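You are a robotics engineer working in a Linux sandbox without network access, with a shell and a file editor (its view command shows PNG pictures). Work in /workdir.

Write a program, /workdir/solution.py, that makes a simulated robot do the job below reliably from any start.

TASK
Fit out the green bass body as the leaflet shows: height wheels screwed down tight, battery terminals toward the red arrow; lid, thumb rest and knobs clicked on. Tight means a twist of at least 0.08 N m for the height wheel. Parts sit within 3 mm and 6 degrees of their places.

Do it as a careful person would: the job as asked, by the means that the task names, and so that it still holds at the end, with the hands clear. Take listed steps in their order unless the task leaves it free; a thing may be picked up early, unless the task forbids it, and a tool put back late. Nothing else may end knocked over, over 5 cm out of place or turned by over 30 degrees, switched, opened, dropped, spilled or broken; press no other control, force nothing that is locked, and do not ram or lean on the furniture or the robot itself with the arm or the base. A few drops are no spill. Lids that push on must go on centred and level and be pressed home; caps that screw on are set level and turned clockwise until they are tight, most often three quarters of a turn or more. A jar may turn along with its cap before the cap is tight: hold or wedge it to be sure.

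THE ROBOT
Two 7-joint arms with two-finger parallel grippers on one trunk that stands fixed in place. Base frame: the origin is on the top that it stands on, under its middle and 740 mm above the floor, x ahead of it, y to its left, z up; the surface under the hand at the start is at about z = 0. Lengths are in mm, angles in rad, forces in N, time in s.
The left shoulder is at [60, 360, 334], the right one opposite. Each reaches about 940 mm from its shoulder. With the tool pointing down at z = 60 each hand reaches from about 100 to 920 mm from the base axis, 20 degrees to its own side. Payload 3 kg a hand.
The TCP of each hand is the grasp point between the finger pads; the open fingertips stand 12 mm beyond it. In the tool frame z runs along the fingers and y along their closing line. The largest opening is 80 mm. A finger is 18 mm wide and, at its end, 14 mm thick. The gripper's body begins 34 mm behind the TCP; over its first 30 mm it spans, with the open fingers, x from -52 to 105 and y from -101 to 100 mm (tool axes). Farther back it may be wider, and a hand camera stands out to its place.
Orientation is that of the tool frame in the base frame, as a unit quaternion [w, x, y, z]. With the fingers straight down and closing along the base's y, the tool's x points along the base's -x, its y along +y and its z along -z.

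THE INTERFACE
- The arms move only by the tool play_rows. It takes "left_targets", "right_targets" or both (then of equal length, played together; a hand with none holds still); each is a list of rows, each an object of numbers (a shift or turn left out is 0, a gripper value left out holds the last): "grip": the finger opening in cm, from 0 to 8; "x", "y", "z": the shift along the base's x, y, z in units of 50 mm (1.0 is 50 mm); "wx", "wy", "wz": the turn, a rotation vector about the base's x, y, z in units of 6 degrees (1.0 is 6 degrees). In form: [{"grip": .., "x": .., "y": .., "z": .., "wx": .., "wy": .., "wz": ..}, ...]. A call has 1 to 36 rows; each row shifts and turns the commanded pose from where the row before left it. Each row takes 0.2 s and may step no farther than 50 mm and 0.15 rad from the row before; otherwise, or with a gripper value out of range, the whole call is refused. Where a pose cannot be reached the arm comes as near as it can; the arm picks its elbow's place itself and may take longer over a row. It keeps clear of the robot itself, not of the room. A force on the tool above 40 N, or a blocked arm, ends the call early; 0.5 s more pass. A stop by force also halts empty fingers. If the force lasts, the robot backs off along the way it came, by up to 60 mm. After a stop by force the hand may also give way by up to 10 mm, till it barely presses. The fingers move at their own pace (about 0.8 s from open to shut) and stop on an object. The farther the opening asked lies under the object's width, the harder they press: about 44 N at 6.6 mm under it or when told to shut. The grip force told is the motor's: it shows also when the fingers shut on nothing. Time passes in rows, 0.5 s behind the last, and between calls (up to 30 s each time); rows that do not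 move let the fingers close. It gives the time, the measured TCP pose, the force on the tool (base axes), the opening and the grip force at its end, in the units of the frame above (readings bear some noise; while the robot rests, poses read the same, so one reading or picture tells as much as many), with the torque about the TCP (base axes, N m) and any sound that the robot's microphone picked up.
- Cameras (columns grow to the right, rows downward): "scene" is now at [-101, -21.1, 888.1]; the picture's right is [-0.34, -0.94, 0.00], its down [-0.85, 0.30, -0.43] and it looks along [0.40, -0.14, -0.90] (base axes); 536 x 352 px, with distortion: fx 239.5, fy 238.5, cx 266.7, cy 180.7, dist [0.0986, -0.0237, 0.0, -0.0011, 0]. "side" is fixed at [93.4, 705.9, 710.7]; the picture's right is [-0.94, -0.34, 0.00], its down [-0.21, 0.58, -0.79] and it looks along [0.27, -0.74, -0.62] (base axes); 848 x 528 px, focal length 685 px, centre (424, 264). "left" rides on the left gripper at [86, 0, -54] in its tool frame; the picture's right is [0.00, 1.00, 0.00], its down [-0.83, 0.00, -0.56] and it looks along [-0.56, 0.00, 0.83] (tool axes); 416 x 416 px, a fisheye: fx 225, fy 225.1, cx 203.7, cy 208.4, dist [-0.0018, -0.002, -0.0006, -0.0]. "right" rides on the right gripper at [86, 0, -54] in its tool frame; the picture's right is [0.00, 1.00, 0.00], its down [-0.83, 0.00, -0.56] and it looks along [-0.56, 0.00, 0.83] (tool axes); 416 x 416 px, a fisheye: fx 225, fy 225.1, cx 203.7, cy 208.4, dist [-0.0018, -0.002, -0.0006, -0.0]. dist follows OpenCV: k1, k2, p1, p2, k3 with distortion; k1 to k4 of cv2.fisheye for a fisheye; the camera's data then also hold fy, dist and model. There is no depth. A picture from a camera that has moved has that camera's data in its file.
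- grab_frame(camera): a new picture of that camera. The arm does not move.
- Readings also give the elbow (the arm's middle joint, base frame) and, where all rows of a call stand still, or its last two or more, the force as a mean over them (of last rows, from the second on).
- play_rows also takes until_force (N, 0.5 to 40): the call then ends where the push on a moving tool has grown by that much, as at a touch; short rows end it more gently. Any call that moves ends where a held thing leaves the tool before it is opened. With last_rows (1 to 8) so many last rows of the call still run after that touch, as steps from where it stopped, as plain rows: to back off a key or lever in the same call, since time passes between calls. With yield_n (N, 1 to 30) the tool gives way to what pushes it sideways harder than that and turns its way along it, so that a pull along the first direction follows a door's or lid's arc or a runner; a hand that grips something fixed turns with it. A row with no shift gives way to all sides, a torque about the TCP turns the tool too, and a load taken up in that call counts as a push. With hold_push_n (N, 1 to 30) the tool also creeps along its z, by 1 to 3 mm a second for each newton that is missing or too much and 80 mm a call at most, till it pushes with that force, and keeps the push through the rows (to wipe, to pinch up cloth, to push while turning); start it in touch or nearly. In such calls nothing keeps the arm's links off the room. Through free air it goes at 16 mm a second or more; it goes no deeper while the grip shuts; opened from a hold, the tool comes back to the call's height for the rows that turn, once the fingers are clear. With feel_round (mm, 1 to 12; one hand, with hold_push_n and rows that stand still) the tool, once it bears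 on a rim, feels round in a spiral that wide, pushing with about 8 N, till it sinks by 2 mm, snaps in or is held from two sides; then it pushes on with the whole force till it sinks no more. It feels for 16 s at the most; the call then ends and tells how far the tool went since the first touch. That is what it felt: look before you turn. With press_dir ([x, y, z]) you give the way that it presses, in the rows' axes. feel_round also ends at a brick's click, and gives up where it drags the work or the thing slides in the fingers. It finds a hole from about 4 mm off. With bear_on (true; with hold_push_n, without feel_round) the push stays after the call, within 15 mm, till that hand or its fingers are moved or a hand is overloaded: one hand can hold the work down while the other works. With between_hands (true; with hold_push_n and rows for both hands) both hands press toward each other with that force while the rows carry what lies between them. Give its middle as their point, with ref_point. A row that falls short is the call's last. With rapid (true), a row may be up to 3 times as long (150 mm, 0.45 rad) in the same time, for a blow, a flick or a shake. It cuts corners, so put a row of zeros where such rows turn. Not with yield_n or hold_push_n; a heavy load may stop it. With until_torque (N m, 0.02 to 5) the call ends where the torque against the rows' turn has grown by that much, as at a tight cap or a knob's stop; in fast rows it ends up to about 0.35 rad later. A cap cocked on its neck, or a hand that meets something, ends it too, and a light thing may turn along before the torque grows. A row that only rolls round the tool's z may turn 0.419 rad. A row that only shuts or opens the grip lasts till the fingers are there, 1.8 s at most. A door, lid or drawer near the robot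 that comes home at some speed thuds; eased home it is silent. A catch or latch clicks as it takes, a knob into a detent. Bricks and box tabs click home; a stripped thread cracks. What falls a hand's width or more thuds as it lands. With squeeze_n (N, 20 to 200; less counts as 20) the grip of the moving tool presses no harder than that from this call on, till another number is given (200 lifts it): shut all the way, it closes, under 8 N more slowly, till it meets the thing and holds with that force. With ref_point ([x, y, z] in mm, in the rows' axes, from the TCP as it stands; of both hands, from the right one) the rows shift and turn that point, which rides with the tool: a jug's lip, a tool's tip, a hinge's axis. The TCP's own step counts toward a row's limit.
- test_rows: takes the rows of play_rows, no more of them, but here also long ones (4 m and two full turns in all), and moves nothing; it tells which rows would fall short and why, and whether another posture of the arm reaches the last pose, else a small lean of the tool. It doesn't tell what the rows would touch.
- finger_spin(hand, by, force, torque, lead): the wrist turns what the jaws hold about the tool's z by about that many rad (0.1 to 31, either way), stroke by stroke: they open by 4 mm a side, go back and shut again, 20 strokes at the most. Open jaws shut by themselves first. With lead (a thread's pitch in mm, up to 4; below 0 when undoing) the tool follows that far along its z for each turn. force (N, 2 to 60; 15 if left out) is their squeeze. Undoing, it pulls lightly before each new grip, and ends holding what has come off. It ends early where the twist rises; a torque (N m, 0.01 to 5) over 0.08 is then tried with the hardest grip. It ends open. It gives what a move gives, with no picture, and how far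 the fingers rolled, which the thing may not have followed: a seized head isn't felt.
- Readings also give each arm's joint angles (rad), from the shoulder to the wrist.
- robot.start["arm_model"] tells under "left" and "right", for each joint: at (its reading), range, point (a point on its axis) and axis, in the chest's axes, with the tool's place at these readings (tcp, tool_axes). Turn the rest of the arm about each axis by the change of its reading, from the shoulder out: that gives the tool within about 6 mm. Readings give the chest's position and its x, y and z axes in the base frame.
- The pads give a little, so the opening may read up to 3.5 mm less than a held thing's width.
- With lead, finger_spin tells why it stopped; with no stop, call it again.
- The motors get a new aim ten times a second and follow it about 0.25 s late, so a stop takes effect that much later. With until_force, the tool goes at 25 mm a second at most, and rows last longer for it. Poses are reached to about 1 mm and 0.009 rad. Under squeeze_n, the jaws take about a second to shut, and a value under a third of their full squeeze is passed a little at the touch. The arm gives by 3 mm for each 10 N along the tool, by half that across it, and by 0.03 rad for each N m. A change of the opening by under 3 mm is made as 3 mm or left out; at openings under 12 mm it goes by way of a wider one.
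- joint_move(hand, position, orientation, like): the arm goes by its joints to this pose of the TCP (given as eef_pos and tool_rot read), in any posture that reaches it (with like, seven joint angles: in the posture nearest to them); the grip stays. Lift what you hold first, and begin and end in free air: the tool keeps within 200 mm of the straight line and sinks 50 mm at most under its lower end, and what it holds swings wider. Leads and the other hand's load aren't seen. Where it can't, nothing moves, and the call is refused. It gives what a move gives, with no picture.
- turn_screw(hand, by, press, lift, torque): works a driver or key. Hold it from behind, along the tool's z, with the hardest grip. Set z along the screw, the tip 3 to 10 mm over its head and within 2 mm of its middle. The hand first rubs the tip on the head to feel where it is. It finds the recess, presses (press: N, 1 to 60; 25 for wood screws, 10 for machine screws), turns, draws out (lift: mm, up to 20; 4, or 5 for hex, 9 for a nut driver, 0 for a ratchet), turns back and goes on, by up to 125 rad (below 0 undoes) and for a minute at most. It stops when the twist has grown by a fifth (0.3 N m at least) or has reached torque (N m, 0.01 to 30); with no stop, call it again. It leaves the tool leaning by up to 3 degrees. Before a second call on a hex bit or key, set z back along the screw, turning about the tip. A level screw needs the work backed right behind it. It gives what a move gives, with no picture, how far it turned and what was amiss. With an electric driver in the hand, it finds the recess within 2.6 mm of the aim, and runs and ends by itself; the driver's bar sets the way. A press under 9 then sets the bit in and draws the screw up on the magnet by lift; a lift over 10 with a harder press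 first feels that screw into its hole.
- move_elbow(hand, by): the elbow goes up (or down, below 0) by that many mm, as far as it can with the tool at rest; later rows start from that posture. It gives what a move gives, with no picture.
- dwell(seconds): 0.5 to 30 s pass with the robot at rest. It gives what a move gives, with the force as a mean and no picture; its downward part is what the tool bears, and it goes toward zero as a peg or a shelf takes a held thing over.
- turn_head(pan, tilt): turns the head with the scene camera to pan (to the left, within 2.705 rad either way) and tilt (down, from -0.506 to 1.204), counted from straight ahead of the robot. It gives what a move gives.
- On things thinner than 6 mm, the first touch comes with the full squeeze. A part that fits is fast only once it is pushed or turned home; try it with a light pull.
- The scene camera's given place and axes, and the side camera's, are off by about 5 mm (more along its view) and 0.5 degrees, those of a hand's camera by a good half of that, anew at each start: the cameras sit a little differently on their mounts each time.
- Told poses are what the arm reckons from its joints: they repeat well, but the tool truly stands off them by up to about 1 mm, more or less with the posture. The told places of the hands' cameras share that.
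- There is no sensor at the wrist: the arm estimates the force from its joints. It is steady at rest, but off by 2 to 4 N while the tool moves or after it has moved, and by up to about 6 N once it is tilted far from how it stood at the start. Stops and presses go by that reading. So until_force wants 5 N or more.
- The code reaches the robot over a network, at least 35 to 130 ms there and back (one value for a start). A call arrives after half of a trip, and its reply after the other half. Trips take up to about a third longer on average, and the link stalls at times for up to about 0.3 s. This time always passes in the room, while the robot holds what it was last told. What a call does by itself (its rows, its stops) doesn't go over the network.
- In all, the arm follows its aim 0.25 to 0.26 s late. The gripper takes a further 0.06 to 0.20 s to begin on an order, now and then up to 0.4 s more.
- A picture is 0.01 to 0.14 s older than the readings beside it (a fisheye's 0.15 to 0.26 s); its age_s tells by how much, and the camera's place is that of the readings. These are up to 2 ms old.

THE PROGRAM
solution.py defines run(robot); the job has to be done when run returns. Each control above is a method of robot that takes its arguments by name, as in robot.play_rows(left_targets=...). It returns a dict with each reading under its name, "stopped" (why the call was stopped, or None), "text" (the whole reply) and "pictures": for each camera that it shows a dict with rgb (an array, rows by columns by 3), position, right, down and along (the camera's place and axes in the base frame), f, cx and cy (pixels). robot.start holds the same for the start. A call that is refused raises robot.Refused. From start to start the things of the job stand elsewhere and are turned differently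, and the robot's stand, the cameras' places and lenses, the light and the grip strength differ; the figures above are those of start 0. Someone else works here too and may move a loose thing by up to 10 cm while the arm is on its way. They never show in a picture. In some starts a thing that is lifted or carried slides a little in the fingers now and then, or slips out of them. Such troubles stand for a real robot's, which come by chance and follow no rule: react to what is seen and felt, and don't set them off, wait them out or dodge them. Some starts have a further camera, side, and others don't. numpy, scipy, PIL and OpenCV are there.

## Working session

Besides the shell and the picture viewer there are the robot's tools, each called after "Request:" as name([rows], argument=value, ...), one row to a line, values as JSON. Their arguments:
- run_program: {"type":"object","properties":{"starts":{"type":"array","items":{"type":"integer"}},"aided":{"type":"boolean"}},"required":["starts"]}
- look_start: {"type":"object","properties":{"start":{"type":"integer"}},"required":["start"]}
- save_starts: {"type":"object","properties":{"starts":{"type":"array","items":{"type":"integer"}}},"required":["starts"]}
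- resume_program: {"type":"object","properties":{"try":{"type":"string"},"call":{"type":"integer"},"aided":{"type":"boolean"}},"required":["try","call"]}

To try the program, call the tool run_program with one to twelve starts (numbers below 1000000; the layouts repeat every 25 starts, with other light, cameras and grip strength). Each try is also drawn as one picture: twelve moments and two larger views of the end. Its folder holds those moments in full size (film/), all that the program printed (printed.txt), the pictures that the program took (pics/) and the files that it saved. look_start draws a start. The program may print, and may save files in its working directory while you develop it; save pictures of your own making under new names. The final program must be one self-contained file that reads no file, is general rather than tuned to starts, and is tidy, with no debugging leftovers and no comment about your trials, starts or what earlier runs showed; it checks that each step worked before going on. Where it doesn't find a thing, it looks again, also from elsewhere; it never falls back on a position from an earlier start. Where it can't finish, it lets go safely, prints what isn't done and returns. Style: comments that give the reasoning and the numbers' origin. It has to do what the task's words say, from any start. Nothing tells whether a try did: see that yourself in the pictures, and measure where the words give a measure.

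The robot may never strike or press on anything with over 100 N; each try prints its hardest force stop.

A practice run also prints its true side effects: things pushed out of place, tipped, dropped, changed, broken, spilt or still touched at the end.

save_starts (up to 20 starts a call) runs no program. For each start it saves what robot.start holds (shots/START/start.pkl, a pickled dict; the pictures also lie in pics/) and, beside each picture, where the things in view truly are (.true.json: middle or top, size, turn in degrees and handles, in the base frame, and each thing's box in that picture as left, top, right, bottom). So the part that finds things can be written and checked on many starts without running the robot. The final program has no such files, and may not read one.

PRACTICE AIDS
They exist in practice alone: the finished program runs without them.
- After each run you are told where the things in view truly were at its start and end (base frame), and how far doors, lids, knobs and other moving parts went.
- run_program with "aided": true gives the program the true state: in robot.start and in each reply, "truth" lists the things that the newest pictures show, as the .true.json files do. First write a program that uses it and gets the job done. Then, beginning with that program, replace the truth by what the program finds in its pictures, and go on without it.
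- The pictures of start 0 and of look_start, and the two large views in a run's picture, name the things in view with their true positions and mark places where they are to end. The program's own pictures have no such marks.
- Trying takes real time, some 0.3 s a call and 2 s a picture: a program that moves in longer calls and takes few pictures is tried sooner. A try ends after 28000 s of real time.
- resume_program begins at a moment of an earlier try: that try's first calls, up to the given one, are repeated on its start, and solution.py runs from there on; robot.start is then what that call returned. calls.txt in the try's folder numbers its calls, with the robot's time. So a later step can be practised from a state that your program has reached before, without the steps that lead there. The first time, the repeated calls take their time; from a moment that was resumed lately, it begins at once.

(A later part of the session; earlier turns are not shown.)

```bash
cd /workdir/dev; cat src/60_job.py
```

```text
# ---------------------------------------------------------------- the job

class Seat:
    """Where a part goes, in the body's frame, and how. The heights are those of its underside:
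    at `entry` it first meets the body or a pin, and at `rest` it is let go, turned or pressed on."""

    def __init__(self, kind, x, y, z, yaw, entry, rest=None, click=False):
        self.kind, self.pose, self.click = kind, lying(x, y, z, yaw), click
        self.entry, self.rest = entry - z, 0.0 if rest is None else rest - z


# The leaflet's order. The fingers don't fit into the cavities, so pads and battery are let go with
# the fingertips 1 mm over the body, well inside their cavities. A wheel stands on its thread at
# about 50 mm. The battery's x points to its terminals, and the red arrow to the body's -y.
SEATS = ([Seat(PAD, 0, y, 26, 0, 45, rest=40) for _, y, _, _ in CAVITIES[:2]]
         + [Seat(PICKUP, 0, y, 37, 0, 45) for _, y, _, _ in CAVITIES[:2]]
         + [Seat(WHEEL, x, y, 45, 0, 67, rest=50) for x, y, _, _ in POSTS]
         + [Seat(BRIDGE, 0, 121.1, 53, 0, 67)]
         + [Seat(SADDLE, x, 121.1, 59, 0, 64) for x in POCKETS]
         + [Seat(THUMB_REST, 78, -1, 45, 90, 53, rest=46, click=True), Seat(TAILPIECE, 0, 177.3, 45, 0, 60)]
         + [Seat(BATTERY, 104.1, 104.5, 26, -90, 45, rest=34.5), Seat(LID, 104.1, 104, 44, 90, 47, rest=45, click=True)]
         + [Seat(kind, x, y, 47, 0, 57.7, rest=48, click=True)
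            for kind, (x, y, _, _) in zip((BLACK_KNOB, BLACK_KNOB, CHROME_KNOB, CHROME_KNOB), SHAFTS)])
DROPPED_IN = (PAD, BATTERY)
OVER_BODY = 122.0  # the TCP's height where a held part clears all that stands on the body


class Job:
    def __init__(self, robot):
        self.room = Room()
        self.arms = Arms(robot, self.room)
        self.survey = Survey(self.arms, self.room)
        self.planner = Planner(self.arms, self.room)
        self.hand = "right"
        self.lost_at = []

    def fit(self, seat):
        """Gets one part into its seat, whatever has to be put right on the way."""
        troubled = False
        for attempt in range(24):
            if attempt % 8 == 0:
                self.planner.barred.clear()
            try:
                if troubled:
                    self.recover()
                troubled = False
                plan = self.next_plan(seat)
                if plan.drag is not None:
                    self.drag(plan)
                elif self.take(plan):
                    if plan.hold.plain:
                        return self.put(plan.thing, seat)
                    self.set_down(plan.frees)
            except Trouble as why:
                print(f"{seat.kind.name}: {why}")
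                troubled = True
        raise Trouble(f"the {seat.kind.name} would not go into its place")

    def loose(self, kind=None):
        return [thing for thing in self.room.things if thing.seat is None and kind in (None, thing.kind)]

    def next_plan(self, seat):
        """The way to take a part for this seat; failing that, to move one or its neighbour into the open."""
        if not self.loose(seat.kind):
            self.survey.search([], 0)
        things = self.loose(seat.kind)
        if not things:
            raise Trouble(f"no {seat.kind.name} is to be found")
        plans = [self.planner.choose(thing, plain_holds(seat.kind), self.seat_cost(seat)) for thing in things]
        if not any(plan and plan.cost < 5 for plan in plans):
            plans += [self.plan_to_free(thing) for thing in things]
        if not any(plans):
            plans = [plan for thing in things for plan in self.plans_to_make_room(thing)]
        if not any(plans):
            raise NoWay(f"no hand can get at the {seat.kind.name}")
        return min(filter(None, plans), key=lambda plan: plan.cost)

    def plan_to_free(self, thing, but=()):
        """A pinch is surer than a drag, so that is tried only where no pinch is comfortable."""
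        plan = self.planner.choose(thing, awkward_holds(thing.kind), but=but)
        if not plan or plan.cost > 4:
            drag = self.planner.choose_drag(thing, but)
            if drag and (not plan or drag.cost + 2 < plan.cost):
                plan = drag
        if plan:
            plan.cost += 2.5
        return plan

    def plans_to_make_room(self, thing):
        """Plans to move the neighbours within a hand's length; best one that alone is in the way."""
        for other in self.loose():
            if other is not thing and length(other.place - thing.place) < 190:
                plan = self.plan_to_free(other)
                if plan:
                    plan.frees = thing
                    plan.cost += length(other.place - thing.place) / 20 + (0 if self.plan_to_free(thing, [other]) else 20)
                    yield plan

    # -- taking and moving loose parts

    def lose(self, thing):
        """Strikes a part from the list, to be looked for; gives the trouble to raise."""
        self.room.things.remove(thing)
        self.lost_at.append(thing.place)
        return Trouble(f"the {thing.kind.name} is no longer where it was")

    def find_again(self, shots, thing):
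        """Trues up a part's pose from close by. Tells whether it is where the plan had it."""
        kind, before = thing.kind, thing.pose
        guesses = [pose for _, pose in islice(part_matches(shots[-1], kind, before, 16, 24, 1.0), 2)]
        if kind is SADDLE:
            guesses.append(next(part_matches(shots[-1], kind, before @ lying(0, 0, 0, 90), 16, 45, 1.0))[1])
        score, pose = max((judge(shots, kind, guess) for guess in guesses), key=lambda found: found[0])
        note("find_again", kind.name, score, (inverse(before) @ pose)[:2, 3], yaw_of(inverse(before) @ pose))
        if score < 0.75:
            raise self.lose(thing)
        thing.pose = pose
        return length((pose - before)[:3, 3]) < 5 and abs(yaw_of(inverse(before) @ pose)) < 15

    def approach(self, plan):
        """Brings the hand to just short of a part. Tells whether the plan still holds."""
        arms, hand, thing, hold = self.arms, plan.hand, plan.thing, plan.hold
        arms.park(OTHER[hand])
        self.hand = hand
        if arms.opening(hand) < 78:
            arms.grip(hand, 80)
        try:
            arms.travel(hand, plan.way[0], plan.joints)
            shots = [arms.look(hand)]
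            if not self.find_again(shots, thing) or slack(self.room, plan.way[-1:], hold.opening, thing)[0] < -1:
                return False
            if not arms.can_follow(hand, list(plan.way[1:]) + ([] if plan.drag is None else [shifted(plan.way[-1], plan.drag)])):
                raise NoWay(f"the {hand} arm can't get down to the {thing.kind.name} that way")
        except NoWay:
            self.planner.bar(hand, plan.way[-1])
            raise
        if not hold.plain:
            arms.slide(hand, plan.way[0], grip=hold.opening)
            return True
        arms.slide(hand, plan.way[2], plan.way[3], step=20, grip=hold.opening)
        # A last look from close by shows whether the part has been moved meanwhile.
        shots.append(arms.look(hand))
        if not self.find_again(shots, thing):
            arms.slide(hand, plan.way[2])
            return False
        if length((plan.way[3] - arms.aim[hand])[:3, 3]) > 1:
            arms.slide(hand, plan.way[3])
        return True

    def come_down(self, plan, goal):
        """Goes on to a pose by the part, and backs off if the hand meets something on the way."""
        arms, hand = self.arms, plan.hand
        start = arms.aim[hand]
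        arms.slide(hand, goal, step=4, until_force=10)
        if length((arms.tool(hand) - goal)[:3, 3]) > 3:
            note("met", (arms.tool(hand) - goal)[:3, 3], arms.force(hand), arms.state["stopped"])
            arms.slide(hand, start, step=10)
            self.planner.bar(hand, plan.way[-1])
            raise self.lose(plan.thing)

    def take(self, plan):
        """Grips a part and lifts it. Tells whether that was done, or the plan has to be made anew."""
        arms, hand, thing = self.arms, plan.hand, plan.thing
        if not self.approach(plan):
            return False
        self.come_down(plan, plan.way[-1])
        # The pad is foam: the lightest grip leaves it its shape.
        arms.grip(hand, 0, squeeze_n=20 if thing.kind is PAD else 200)
        short = plan.hold.span - arms.opening(hand)
        note("grip", thing.kind.name, arms.opening(hand), arms.state[hand + "_grasp_force"])
        if not -1.2 < short < (9 if thing.kind is PAD else 4.5 if thing.kind is BATTERY else 1.9):
            arms.grip(hand, plan.hold.opening)
            arms.slide(hand, plan.way[-2], step=10)
            raise self.lose(thing)
        # The jaws have squared the part, and centred it between them.
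        place = carry(inverse(arms.tool(hand)), thing.place) * [1, 0, 1]
        thing.in_hand = frame(place, plan.hold.way[-1][:3, :3].T)
        arms.load[hand], arms.held_at[hand] = thing, arms.opening(hand)
        if plan.hold.plain:
            self.seen_in_hand = self.held_pose(arms.look(hand), thing)
        arms.shift(hand, 45 * UP, step=12)
        return True

    def drag(self, plan):
        arms, hand, thing = self.arms, plan.hand, plan.thing
        if not self.approach(plan):
            return
        self.come_down(plan, shifted(plan.way[-1], 2.5 * UP))
        # The arm gives 3 mm for each 10 N, so an aim 3.5 mm under the top presses with about 11 N.
        arms.slide(hand, shifted(plan.way[-1], -3.5 * UP), step=2, pressing=True)
        arms.shift(hand, plan.drag, step=4, pressing=True)
        arms.shift(hand, 14 * UP, step=5)
        arms.shift(hand, -35 * plan.way[-1][:3, 2], grip=80)
        shot, before = arms.look(hand), thing.pose
        near = shifted(before, plan.drag / 2)
        guesses = islice(part_matches(shot, thing.kind, near, length(plan.drag) / 2 + 15, 90, 1.0), 3)
        score, pose = max((judge([shot], thing.kind, pose) for _, pose in guesses), key=lambda found: found[0])
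        note("dragged", thing.kind.name, score, plan.drag, (pose - before)[:3, 3], yaw_of(pose) - yaw_of(before))
        if score < SURE:
            raise self.lose(thing)
        thing.pose = pose
        if length((pose - before)[:3, 3]) < 4:
            self.planner.bar(hand, plan.way[-1])

    def set_down(self, away_from=None):
        """Lays the held part on open table."""
        arms, hand = self.arms, self.hand
        thing = arms.load[hand]
        taken = [other.seat for other in self.room.things if other.kind is thing.kind and other.seat is not None]
        seat = [seat for seat in SEATS if seat.kind is thing.kind][len(taken)]
        for _ in range(5):
            pose, joints = self.planner.free_spot(hand, thing, self.seat_cost(seat), away_from)
            tool = pose @ inverse(thing.in_hand)
            self.planner.bar(hand, tool)
            try:
                arms.travel(hand, shifted(tool, 40 * UP), joints)
            except NoWay:
                continue
            arms.slide(hand, shifted(tool, 6 * UP), step=4, until_force=8)
            arms.slide(hand, shifted(tool, -UP), step=1.2, until_force=6)
            note("set", pose[:2, 3], (arms.tool(hand) - tool)[2, 3])
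            if (arms.tool(hand) - tool)[2, 3] < 7:
                self.planner.barred.pop()
                self.let_go(hand, 14)
                thing.pose = pose
                arms.shift(hand, 10 * UP - 35 * tool[:3, 2])
                return
            arms.slide(hand, shifted(tool, 40 * UP), step=10)
        raise Trouble(f"the {thing.kind.name} could not be set down")

    def let_go(self, hand, wider):
        arms = self.arms
        thing, arms.load[hand] = arms.load[hand], None
        thing.pose, thing.in_hand = arms.tool(hand) @ thing.in_hand, None
        arms.grip(hand, max(arms.held_at[hand], jaw_span(thing.kind) if thing.kind is PAD else 0) + wider)

    def rise(self, hand):
        """Takes a hand straight up to where it can travel from."""
        place = self.arms.aim[hand][:3, 3]
        height = OVER_BODY if beside_body(carry(inverse(self.room.body), place)) < 60 else 65
        if place[2] < height:
            self.arms.shift(hand, (height - place[2]) * UP, step=10)

    def recover(self):
        """Gets the hand free and the list of things right again."""
        arms, hand = self.arms, self.hand
        thing = arms.load[hand]
        if thing is not None and not arms.holds(hand):
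            self.let_go(hand, 14)
            self.lose(thing)
        self.rise(hand)
        if arms.load[hand] is not None:
            self.set_down()
        if self.lost_at:
            arms.grip(hand, 80)
            places, self.lost_at = self.lost_at, []
            # Whoever moves things here moves them by 10 cm at the most.
            self.survey.search(places, 110)

    # -- fitting parts

    def seat_ways(self, hand, seat, in_hand):
        """The cost, the posture and the seat's frame for the best of the ways that a part fits."""
        arms, best = self.arms, (np.inf, None, None)
        for swing in (0,) if seat.kind is BATTERY else range(0, 360, 30 if seat.kind.round else 180):
            pose = seat.pose @ lying(0, 0, 0, swing)
            tool = self.survey.body[hand] @ pose @ inverse(in_hand)
            cost, joints = arms.posture(hand, [self.over(tool), shifted(tool, seat.rest * UP)], arms.joints(hand), 0)
            if cost < best[0] and not self.planner.is_barred(hand, tool):
                best = cost, joints, pose
        return best

    @staticmethod
    def over(tool):
        """Beyond and above a pose at a seat, where the camera sees the seat from nearly straight above."""
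        return shifted(tool, turn("z", yaw_of(tool)) @ [60, 0, OVER_BODY - tool[2, 3]])

    def seat_cost(self, seat):
        known = {}

        def cost(hand, hold):
            key = hand, seat.kind is BATTERY and abs(yaw_of(hold.way[-1])) > 90
            if key not in known:
                known[key] = 0.5 * self.seat_ways(hand, seat, inverse(hold.way[-1]))[0]
            return known[key]
        return cost

    def held_pose(self, shot, thing):
        """Where the held part shows between the fingers, in the tool's frame."""
        shot = shot.unscreened()
        pose, share = fit_part([shot], thing.kind, shot.tool @ thing.in_hand, (2, 0.5, 0.2, 1e-3, 1e-3, 0.01), (3, 2, 2))
        free, share2 = fit_part([shot], thing.kind, shot.tool @ thing.in_hand, (3, 0.5, 3, 1e-3, 0.1, 0.01), (6, 4, 3, 2, 2))
        d = inverse(shot.tool @ thing.in_hand)
        note("held", thing.kind.name, (d @ pose)[:2, 3], share, "free", (d @ free)[:3, 3], np.degrees((d @ free)[0, 2]), share2)
        return inverse(shot.tool) @ pose

    def seat_frame(self, shot, hand, seat):
        """The body's frame, as this picture has it round the seat."""
        body = self.survey.body[hand]
        fitted = [thing for thing in self.room.things if thing.seat is not None]
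        solids = {thing: carry(body @ thing.seat, thing.kind.corners) for thing in fitted}
        found, share = fit_body([shot], body, seat.pose[:3, 3], list(solids.values()))
        note("body", (inverse(body @ seat.pose) @ found @ seat.pose)[:3, 3], share)
        if seat.kind is SADDLE:
            # The pockets leave a saddle 0.4 mm a side, less than the bridge has on its posts.
            bridge = next(thing for thing in fitted if thing.kind is BRIDGE)
            pose, share = fit_part([shot], BRIDGE, found @ bridge.seat, solids=[solids[thing] for thing in fitted if thing.kind is SADDLE])
            note("bridge", (inverse(found @ bridge.seat) @ pose)[:3, 3], share)
            found = pose @ inverse(bridge.seat)
        return found

    def put(self, thing, seat):
        arms, hand = self.arms, self.hand
        cost, joints, pose = self.seat_ways(hand, seat, thing.in_hand)
        if joints is None:
            raise NoWay(f"the {hand} arm can't reach the seat")
        tool = self.survey.body[hand] @ pose @ inverse(thing.in_hand)
        try:
            arms.travel(hand, self.over(tool), joints)
        except NoWay:
            self.planner.bar(hand, tool)
            raise
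        shot = arms.look(hand)
        self.held_pose(shot, thing)
        body = self.seat_frame(shot, hand, seat)
        tool = body @ pose @ inverse(thing.in_hand)
        above = shifted(tool, (OVER_BODY - tool[2, 3]) * UP)
        arms.slide(hand, above, shifted(tool, (seat.entry + 4) * UP), step=15)
        self.held_pose(arms.look(hand), thing)
        self.insert(hand, seat, tool)
        note("in at", (inverse(tool) @ arms.tool(hand))[:2, 3], "yaw", yaw_of(tool) - yaw_of(body))
        if seat.click:
            self.click_on(hand, tool)
        if seat.kind is WHEEL:
            self.screw_down(hand, tool)
        self.let_go(hand, 12)
        arms.shift(hand, (OVER_BODY - arms.aim[hand][2, 3]) * UP, step=12)
        arms.slide(hand, self.over(tool), grip=80)
        thing.pose, thing.seat = self.room.body @ pose, pose
        shot = arms.look(hand)
        found, share = refine([shot], body @ pose, lambda eye: seat.kind.top, (3, 3, 0.2, 1e-3, 1e-3, 1e-3 if seat.kind.round else 0.1),
                              (6, 4, 3, 2, 2), lambda shot: shot.rgb)
        off = inverse(body @ pose) @ found
        note("SEATED", seat.kind.name, off[:3, 3], yaw_of(off), share)

    def insert(self, hand, seat, tool):
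        """Lowers the held part into its seat, and feels for the way in if it catches."""
        arms = self.arms
        # An aim 1.5 mm too deep makes sure of the touch, with under 5 N.
        bottom = tool[2, 3] + seat.rest - (0 if seat.kind in DROPPED_IN else 1.5)

        def goes_in():
            arms.shift(hand, (bottom - arms.aim[hand][2, 3]) * UP, step=1.2, until_force=7)
            short = arms.tool(hand)[2, 3] - tool[2, 3] - seat.rest
            note("down", short, (inverse(tool) @ arms.tool(hand))[:2, 3], arms.force(hand), bool(arms.state["stopped"]))
            return short < (3 if seat.kind is WHEEL else 1.6)

        if goes_in():
            return
        arms.shift(hand, 0 * UP, hold_push_n=8, feel_round=3)
        if goes_in():
            return
        for x, y in ((0, 0), (0.8, 0), (-0.8, 0), (0, 0.7), (0, -0.7), (1.6, 0), (-1.6, 0)):
            start = shifted(tool @ lying(x, y, 0), (seat.entry + 2) * UP)
            arms.slide(hand, shifted(arms.aim[hand], (start - arms.aim[hand])[2, 3] * UP), start, step=4)
            if goes_in():
                return
        raise Trouble("it caught on its way in")

    def click_on(self, hand, tool):
        """Presses harder by steps of 4 N till the part snaps home; the stiffest needs 26 N."""
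        arms, trace = self.arms, []
        for _ in range(12):
            trace.append((round(float((arms.tool(hand) - tool)[2, 3]), 1), round(float(arms.force(hand)[2]))))
            if "heard" in arms.state["text"] or (arms.tool(hand) - arms.aim[hand])[2, 3] > 11.5:
                break
            arms.shift(hand, -1.3 * UP, until_force=40)
        note("press", trace, [line for line in arms.state["text"].split("\n") if "heard" in line])
        arms.shift(hand, (arms.tool(hand) - arms.aim[hand])[2, 3] * UP, step=4)

    def screw_down(self, hand, tool):
        arms = self.arms
        for _ in range(5):
            reply = arms.call("finger_spin", hand=hand, by=31, force=15, torque=0.15, lead=1.5)
            note("spin", (arms.tool(hand) - tool)[:3, 3], reply["stopped"], arms.opening(hand))
            if reply["stopped"]:
                break
        arms.aim[hand] = arms.tool(hand)


def run(robot):
    job = Job(robot)
    done = 0
    try:
        job.survey.begin()
        for seat in SEATS:
            job.fit(seat)
            done += 1
    except Trouble as why:
        print(f"Stopped: {why}. Not fitted: " + ", ".join(seat.kind.name for seat in SEATS[done:]))
    for hand in HANDS:
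        try:
            job.rise(hand)
            job.arms.park(hand)
        except Trouble as why:
            print(f"The {hand} arm stays where it is: {why}")
```

```bash
cd /workdir/dev; cat src/45_holds.py src/30_fit.py
```

```text
# ---------------------------------------------------------------- ways to get hold of a part

FIN = 5.0  # the lid is taken by the fin on its top, which is this thick


def jaw_span(kind):
    return FIN if kind is LID else kind.size[1]


class Hold:
    """A way to get at a part. `way` lists tool poses in the part's frame, from the one to look
    from to the one that touches it; `span` is what the jaws then close on, or 0 for a press."""

    def __init__(self, way, span, opening, cost, plain=False):
        self.way, self.span, self.opening, self.cost, self.plain = np.array(way), span, opening, cost, plain


def plain_holds(kind):
    """Upright on the part's middle, as it goes into its seat.

    The first look is from beyond the part, where the camera sees it from nearly straight above;
    an error in height then makes none in its place."""
    holds, span = [], jaw_span(kind)
    for yaw, play, (ahead, height) in product(range(0, 360, 15 if kind.round else 180), (7, 4, 2.5),
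                                              ((50, 80), (30, 95), (60, 125))):
        stations = ((ahead, height), (ahead / 2, height), (0, height), (0, kind.height + 22), (0, kind.grip))
        holds.append(Hold([tool_at(turn("z", yaw) @ [x, 0, z], yaw) for x, z in stations], span, span + 2 * play,
                          (7 - play) / 6 + (height - 80) / 100, plain=True))
    return holds


def leaning_way(point, yaw, lean, lower, aside=0.0):
    """Along the fingers, till a spot of their end is at `point`: the spot lies `lower` mm toward the
    lower edge and `aside` mm along the closing line."""
    tool = tool_at((0, 0, 0), yaw, lean)
    tool = shifted(tool, point - carry(tool, (lower * np.clip(lean / 20, -1, 1), aside, TIP)))
    return [shifted(tool, (10 * UP - 45 * tool[:3, 2]) * part) for part in (1, 0.5, 0)]


def awkward_holds(kind):
    """Any pinch that will lift a part out of a tight place: leaning, off its middle or end to end.

    The leans end where the camera (28 degrees) or the plug on the other side comes down to the table."""
    holds = []
    long_side = kind.size[0] if kind is not LID else 27.0
    sides = [(yaw, jaw_span(kind), x) for yaw in range(0, 360, 15 if kind.round else 180)
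             for x in ([0] if kind.round or kind is SADDLE else np.linspace(-1, 1, 7) * (long_side / 2 - 7))]
    if not kind.round and kind.size[0] < 65:
        sides += [(yaw, kind.size[0] + (4 if kind is BATTERY else 0), 0) for yaw in (90, 270)]
    for (yaw, span, x), lean, play in product(sides, (0, 10, 19, 27, -12, -25, -38), (7, 3.5)):
        height = min(kind.grip - TIP, 6) + 3 * abs(np.sin(np.radians(lean)))
        holds.append(Hold(leaning_way(np.array([x, 0, height]), yaw, lean, 6), span, span + 2 * play,
                          abs(lean) / 60 + abs(x) / 60 + (7 - play) / 6))
    return holds


def presses(thing, bench_yaw):
    """Fingertips on a part's top, to drag it from where no pinch gets round it.

    In a corner it takes one finger of the wide open hand, which is only 50 mm from the hand's end."""
    kind, holds = thing.kind, []
    reach = kind.size[0] / 2 - 10
    spots = (0, -reach, -reach / 2, reach / 2, reach) if reach > 20 and kind is not LID else (0,)
    for x, yaw, lean, aside in product(spots, range(0, 360, 15), (20, 28, 35, -20, -35, -50), (0, 50, -50)):
        way = leaning_way(np.array([x, 0, kind.height]), yaw + bench_yaw - yaw_of(thing.pose), lean, 9, aside)
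        holds.append(Hold(way, 0, 80 if aside else 0, abs(lean) / 60 + abs(x) / 60 + abs(aside) / 80))
    return holds


def slack(room, tools, opening, thing, but=()):
    """For each tool pose: how much more room the hand has there than the errors of place ask for."""
    outline, palm = hand_spheres(opening), slice(len(PALM))
    points = carry_all(tools, outline[:, :3])
    gaps = np.minimum.reduce([room.furniture_gap(points) - 3.5, room.stand_gap(points) - 6,
                              room.things_gap(points, (thing, *but)) - 1.5])
    gaps[:, palm] = np.minimum.reduce([gaps[:, palm], points[:, palm, 2] - 4, thing.gap(points[:, palm]) - 2])
    return (gaps - outline[:, 3]).min(1)


class Plan:
    """A hold with the hand for it and the posture to begin in."""

    def __init__(self, cost, thing, hold, hand, joints):
        self.cost, self.thing, self.hold, self.hand, self.joints = cost, thing, hold, hand, joints
        self.drag = None  # the shift, where the part is to be dragged
        self.frees = None  # the other part, where this one is only in the way

    @property
    def way(self):
        return self.thing.pose @ self.hold.way


class Planner:
    """Chooses holds, and remembers those that didn't work out."""

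    def __init__(self, arms, room):
        self.arms, self.room, self.barred = arms, room, []

    def bar(self, hand, tool):
        self.barred.append((hand, tool))

    def is_barred(self, hand, tool):
        return any(hand == other and length((tool - failed)[:3, 3]) < 9 and np.abs(tool - failed)[:3, :3].max() < 0.1
                   for other, failed in self.barred)

    def with_room(self, thing, holds, but=()):
        """The holds that the hand has room for, each with its cost, the cheapest first."""
        found = []
        for opening in {hold.opening for hold in holds}:
            group = [hold for hold in holds if hold.opening == opening]
            ways = thing.pose @ np.array([hold.way for hold in group])
            spare = slack(self.room, ways[:, -1], opening, thing, but)
            for station in range(ways.shape[1] - 1):
                left = spare > 0
                if left.any():
                    # The jaws are wide open for the first look, and travel wants some more room.
                    there = slack(self.room, ways[left, station], opening if station else 80, thing, but)
                    spare[left] = np.minimum(spare[left], there - (0 if station else 2))
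            found += [(hold.cost + (max(9 - room, 0) / 7) ** 2, hold) for hold, room in zip(group, spare) if room > 0]
        return sorted(found, key=lambda option: option[0])

    def choose(self, thing, holds, extra=lambda hand, hold: 0.0, but=()):
        """The best plan among some holds, or None. `extra` is the cost of what is to follow."""
        arms, best, known = self.arms, None, {}
        for cost, hold in self.with_room(thing, holds, but):
            if best and cost + 0.3 > best.cost:
                break
            way = thing.pose @ hold.way[[0, -1]]
            for hand in HANDS:
                key = hand, way.tobytes()
                if key in known or self.is_barred(hand, way[-1]):
                    continue
                known[key] = True
                strain, joints = arms.posture(hand, way, arms.joints(hand), 0 if hold.plain else None)
                # The far hand is used only where it is clearly the better one.
                total = cost + strain + 0.4 * ((thing.place[1] > 0) != (hand == "left"))
                if total < (best.cost if best else np.inf):
                    total += extra(hand, hold)
                    if total < (best.cost if best else np.inf):
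                        best = Plan(total, thing, hold, hand, joints)
        return best

    def freedom(self, thing, by):
        """How far a part would be from furniture and robot after these shifts, up to a hand's half length."""
        points = thing.footprint()[None] + by[:, None]
        return np.minimum(np.minimum(self.room.furniture_gap(points), self.room.stand_gap(points) - 10).min(1), 105)

    def choose_drag(self, thing, but=()):
        """The best plan to drag a part toward open table, or None."""
        room = self.room
        shifts = np.array([turn("z", way + yaw_of(room.body))[:, 0] * far for way in range(0, 360, 15) for far in (20, 35, 55)])
        gain = self.freedom(thing, shifts) - self.freedom(thing, np.zeros((1, 3)))
        path = thing.footprint() + shifts[:, None, None] * np.linspace(0.15, 1, 7)[:, None, None]
        near = room.things_gap(path, (thing, *but)).min((1, 2))
        free = room.open_table(thing.place + shifts) & (near > 2) & (gain > 8)
        order = [k for k in np.argsort(-(gain + np.minimum(near, 15))) if free[k]][:8]
        drags = {}

        def best_drag(hand, hold):
            tool = thing.pose @ hold.way[-1]
            for k in order:
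                stations = np.array([shifted(tool, shifts[k] * part) for part in (0.33, 0.66, 1)])
                if (slack(room, stations, hold.opening, Thing(thing.kind, shifted(thing.pose, -200 * UP)), (thing, *but)).min() > 0
                        and np.isfinite(self.arms.posture(hand, [tool, stations[-1]])[0])):
                    drags[hand, hold] = shifts[k]
                    return (55 - gain[k]) / 30
            return np.inf

        plan = self.choose(thing, presses(thing, yaw_of(room.body)), best_drag, but) if order else None
        if plan:
            plan.drag = drags[plan.hand, plan.hold]
        return plan

    def free_spot(self, hand, thing, extra, away_from=None):
        """A place on open table where a held part can be set down and then be taken in the plain way.

        Gives the part's pose there and the posture for the tool above it. Failing such a place, it
        gives any that the arm can get to."""
        room, arms, kind = self.room, self.arms, thing.kind
        plain, fallback = [hold for hold in plain_holds(kind) if hold.cost == 0], None
        cells = carry(room.body, plane(np.arange(-260, 300, 20.0), np.arange(-540, 560, 20.0), 0)).reshape(-1, 3)
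        spare = np.minimum.reduce([room.things_gap(cells) - 22, room.furniture_gap(cells) - 45, room.stand_gap(cells) - 100])
        spare = np.minimum(spare, 75) - kind.size[0] / 2
        radius = {other: length((cells - SHOULDER[other])[:, :2]) for other in HANDS}
        heading, wrist = yaw_of(arms.tool(hand) @ thing.in_hand), arms.joints(hand)[4]
        # An arm works from 335 to 680 mm off its own axis, and up to 400 mm with its wrist turned over.
        usable = room.open_table(cells) & (spare > 0) & (radius[hand] < (680 if abs(wrist) < 1.5 else 420))
        if away_from is not None:
            usable &= length(cells - away_from.place) > 140
        awkward = np.min([np.maximum(np.abs(radius[other] - 507) - 173, 0)
                          + 20 * min(8, *(extra(other, hold) for hold in plain)) for other in HANDS], 0)
        cost = length(cells - arms.tool(hand)[:3, 3]) / 10 - np.minimum(spare, 25) + awkward
        tried = []
        for cell in cells[usable][np.argsort(cost[usable])]:
            if len(tried) > (15 if fallback else 80):
                break
            if tried and length(cell - np.array(tried)).min() < 35:
                continue
            tried.append(cell)
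            for swing in (0, 30, -30, 60, -60, 90, -90, 135, -135, 180):
                there = Thing(kind, lying(*cell, heading + swing))
                tool = there.pose @ inverse(thing.in_hand)
                if self.is_barred(hand, tool) or slack(room, tool[None], arms.opening(hand) + 14, there)[0] < 2:
                    continue
                strain, joints = arms.posture(hand, [shifted(tool, 40 * UP), tool], wrist=wrist)
                if strain > 3.5:
                    continue
                plan = self.choose(there, plain, extra)
                good = plan and plan.cost < 4.5
                if (good or not fallback) and arms.has_route(hand, joints):
                    if good:
                        return there.pose, joints
                    fallback = there.pose, joints
                if kind.round and not good:
                    break
        if fallback is None:
            raise NoWay(f"there is no free place for the {kind.name}")
        return fallback


# ---------------------------------------------------------------- fitting models to edges

def contour(eye, corners):
    """The corners of a convex solid that make up its outline from the eye, in their order."""
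    rays = corners - eye
    ahead = unit(rays.mean(0))
    across = unit(np.cross(ahead, (0.31, 0.95, 0.02)))
    flat = rays @ np.array([across, np.cross(ahead, across)]).T / np.maximum(rays @ ahead, 1)[:, None]
    return corners[cv2.convexHull((1000 * flat).astype(np.float32), returnPoints=False)[:, 0]]


def silhouette(eye, corners, step=2.0):
    """Samples along that outline: point, tangent, outward normal."""
    chain = contour(eye, corners)
    links = np.roll(chain, -1, 0) - chain
    # Links are counted by the length that they show, so those that point at the eye get no samples.
    ends = np.cumsum(length(np.cross(links, unit(chain - eye))))
    at = np.arange(step / 2, ends[-1], step)
    k = np.searchsorted(ends, at)
    points = chain[k] + links[k] * (1 - (ends[k] - at) / np.diff(ends, prepend=0)[k])[:, None]
    normals = unit(np.cross(links[k], points - eye))
    normals *= np.sign(dot(normals, points - corners.mean(0)))[:, None]
    return np.stack([points, unit(links[k]), normals], 1)


def fingers(shot):
    """Both fingers as convex solids: the pad's end, and the carrier that flares out above it."""
    half = shot.opening / 2
    sections = (((0, 13.5, 12), (0, 15, -8)), ((9, 15, -5), (14, 26, -22), (12, 26, -40)))
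    return [carry(shot.tool, [(x, side * (half + y), z) for *ys, z in section for y in ys for x in (-9.5, 9.5)])
            for section in sections for side in (1, -1)]


def clear_pixels(shot, solids=(), margin=2):
    """Where a hand camera's picture shows the room: inside the lens, and off the hand and the solids."""
    rows, columns = np.indices(shot.rgb.shape[:2])
    a, b = (columns - shot.centre[0]) / shot.focal[0], (rows - shot.centre[1]) / shot.focal[1]
    # The lens ends 1.05 rad off its axis. The gripper's body hides what lies below an arc that is
    # 0.74 rad from the axis in the middle; the mount's play moves that by up to 0.04 rad.
    clear = ((np.hypot(a, b) < 1.03) & (b < 0.69 - 0.26 * a * a)).astype(np.uint8)
    for corners in fingers(shot) + shot.screens + list(solids):
        outline = shot.project(silhouette(shot.eye, corners, 3)[:, 0])
        cv2.fillPoly(clear, [np.round(outline * 8).astype(np.int32)], 0, shift=3)
    return cv2.erode(clear, np.ones((2 * margin + 1,) * 2, np.uint8), borderValue=0)


def in_picture(shot, pose, edges):
    """Pixels of edge samples, the edges' normals there, and how a step of the pose moves them."""
    view = inverse(shot.pose) @ pose
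    points, tangents, normals = np.moveaxis(edges, 1, 0)
    uv = shot.pixels(carry(view, points))
    rate = np.stack([shot.pixels(carry(view, points + 0.01 * axis)) - uv for axis in np.eye(3)], 1) / 0.01
    along = unit(np.einsum("ni,nij->nj", tangents, rate))
    across = along[:, ::-1] * [1, -1]
    slope = np.einsum("nij,nj->ni", rate, across)
    sign = np.where(dot(slope, normals) < 0, -1, 1)[:, None]
    return uv, across * sign, np.c_[slope, np.cross(points, slope)] * sign


def find_edges(image, uv, across, reach):
    """The offset and strength of the best edge near each pixel. In a one-channel image only steps
    upward count, in a coloured one all."""
    at = np.arange(-reach - 1.5, reach + 1.51, 0.5)
    line = uv[:, None] + at[:, None] * across[:, None]
    aside = across[:, None, ::-1] * [0.8, -0.8]
    profile = sum(sample(image, line + k * aside, cv2.INTER_CUBIC) for k in (-1, 0, 1)) / 3
    step = (profile[:, 3:] + profile[:, 2:-1] - profile[:, 1:-2] - profile[:, :-3]) / 2
    step, at = (length(step) if step.ndim == 3 else step), (at[3:] + at[:-3]) / 2
    peaks = step[:, 1:-1] * ((step[:, 1:-1] >= step[:, 2:]) & (step[:, 1:-1] > step[:, :-2]))
    k, i = (peaks * np.exp(-(at[1:-1] / reach) ** 2)).argmax(1) + 1, np.arange(len(uv))
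    before, top, after = step[i, k - 1], step[i, k], step[i, k + 1]
    offset = at[k] + np.clip(0.25 * (before - after) / np.minimum(before - 2 * top + after, -1e-6), -0.5, 0.5)
    return offset, np.maximum(peaks[i, k - 1], 0)


def measure(shot, image, clear, pose, edges, reach):
    """For the edge samples that show: their points, Jacobian, offsets (px) and trust (0 to 1)."""
    uv, across, jacobian = in_picture(shot, pose, edges)
    shown = sample(clear, uv, cv2.INTER_NEAREST) > 0
    if not shown.any():
        return np.zeros((0, 3)), np.zeros((0, 6)), np.zeros(0), np.zeros(0)
    offset, strength = find_edges(image, uv[shown], across[shown], reach)
    # The pictures' grain makes steps of 2 to 3 grey levels.
    full = 5 if image.ndim == 2 else 12
    trust = np.minimum(strength / full, 1) ** 2 * np.maximum(1 - (offset / max(0.8 * reach, 1.3)) ** 2, 0) ** 2
    return edges[shown, 0], jacobian[shown], offset, trust


EDGE_NOISE = 0.35  # px, the scatter of the edges round a fitted model


def body_edges(eye):
    """The rims of the cavities and the outlines of the pins, all with green on their outer side."""
    edges = [BODY_RIMS]
    for corners in BODY_PINS:
        outline = silhouette(eye, corners, 1.5)
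        # The shafts stand on nuts, so only the upper part of any pin is used.
        edges.append(outline[outline[:, 0, 2] > BODY_TOP + 4])
    return np.concatenate(edges)


BODY_RIMS = np.concatenate([rim(x, y, BODY_TOP, a, b, 4, 2.5) for x, y, a, b in CAVITIES + (NECK_POCKET,)])
BODY_RIMS = BODY_RIMS[BODY_RIMS[:, 0, 1] > -160]
BODY_PINS = [solid(d, d, d / 2, ((BODY_TOP, 0), (BODY_TOP + h, 0)), x, y) for x, y, d, h in PINS]


def greenness(shot):
    return shot.rgb[..., 1] - shot.rgb[..., 0]


def calibrate(shots, body):
    """Finds the body, and how the camera really sits on its hand, from views of it from all sides."""
    mount, drift = MOUNT, np.zeros(12)
    # What is known beforehand: the body lies level and 45 mm high, the mount is right to 3 mm and 0.4 degrees.
    doubt = np.array([20, 20, 0.3, 1e-3, 1e-3, 0.05, 4, 4, 4, 0.01, 0.01, 0.01])
    masks = [clear_pixels(shot, margin=8) for shot in shots]
    for reach in (14, 12, 8, 6, 4, 3, 2, 2):
        normal, pull, trusts = np.diag(doubt ** -2.0), -drift / doubt ** 2, []
        for shot, clear in zip(shots, masks):
            shot.pose = shot.tool @ mount
            camera = inverse(body) @ shot.pose
            _, jacobian, offset, trust = measure(shot, greenness(shot), clear, body, body_edges(camera[:3, 3]), reach)
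            axes, shift, twist = camera[:3, :3], jacobian[:, :3], jacobian[:, 3:]
            jacobian = np.c_[jacobian, -shift @ axes, (np.cross(camera[:3, 3], shift) - twist) @ axes]
            # The edges of one view share the arm's error, so ten of them count as one.
            weighted = jacobian.T * trust / (10 * EDGE_NOISE ** 2)
            normal, pull = normal + weighted @ jacobian, pull + weighted @ offset
            trusts.append(trust)
        step = np.linalg.solve(normal, pull)
        body, mount, drift = nudged(body, step[:6]), nudged(mount, step[6:]), drift + step
    return body, mount, min(trust.mean() for trust in trusts)


def refine(shots, pose, edges_of, doubt, reaches, image_of, solids=(), weight_of=None):
    """Fits a pose to the edges in some pictures. Gives it with the share of the edges that was found."""
    doubt, drift = np.array(doubt, float), np.zeros(6)
    views = [(shot, image_of(shot), clear_pixels(shot, solids) if len(solids) else shot.clear) for shot in shots]
    for reach in reaches:
        normal, pull, found, count = np.diag(doubt ** -2.0), -drift / doubt ** 2, 0.0, 8.0
        for shot, image, clear in views:
            points, jacobian, offset, trust = measure(shot, image, clear, pose,
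                                                      edges_of(carry(inverse(pose), shot.eye)), reach)
            weight = np.ones(len(points)) if weight_of is None else weight_of(points)
            weighted = jacobian.T * trust * weight / (3 * EDGE_NOISE ** 2)
            normal, pull = normal + weighted @ jacobian, pull + weighted @ offset
            found, count = found + trust @ weight, count + weight.sum()
        step = np.linalg.solve(normal, pull)
        pose, drift = nudged(pose, step), drift + step
    return pose, found / count


def part_edges(kind, eye):
    return np.concatenate([silhouette(eye, kind.corners, 1.5 if kind.size[0] < 30 else 2.5), kind.marks])


LEVEL = (3, 3, 1e-3, 1e-3, 1e-3, 0.15)  # a part that rests on a known surface can only shift and turn


def fit_part(shots, kind, pose, doubt=LEVEL, reaches=(5, 4, 3, 2, 2), solids=()):
    doubt = np.r_[doubt[:5], 1e-3 if kind.round else doubt[5]]
    return refine(shots, pose, lambda eye: part_edges(kind, eye), doubt, reaches, lambda shot: shot.rgb, solids)


def fit_body(shots, body, spot, solids):
    """The body's frame, trued up on the edges round one spot of it."""
    return refine(shots, body, body_edges, (2, 2, 0.3, 1e-3, 1e-3, 0.01), (4, 3, 2, 2), greenness, solids,
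                  lambda points: 1 / (1 + (length(points[:, :2] - spot[:2]) / 50) ** 2) ** 2)
```

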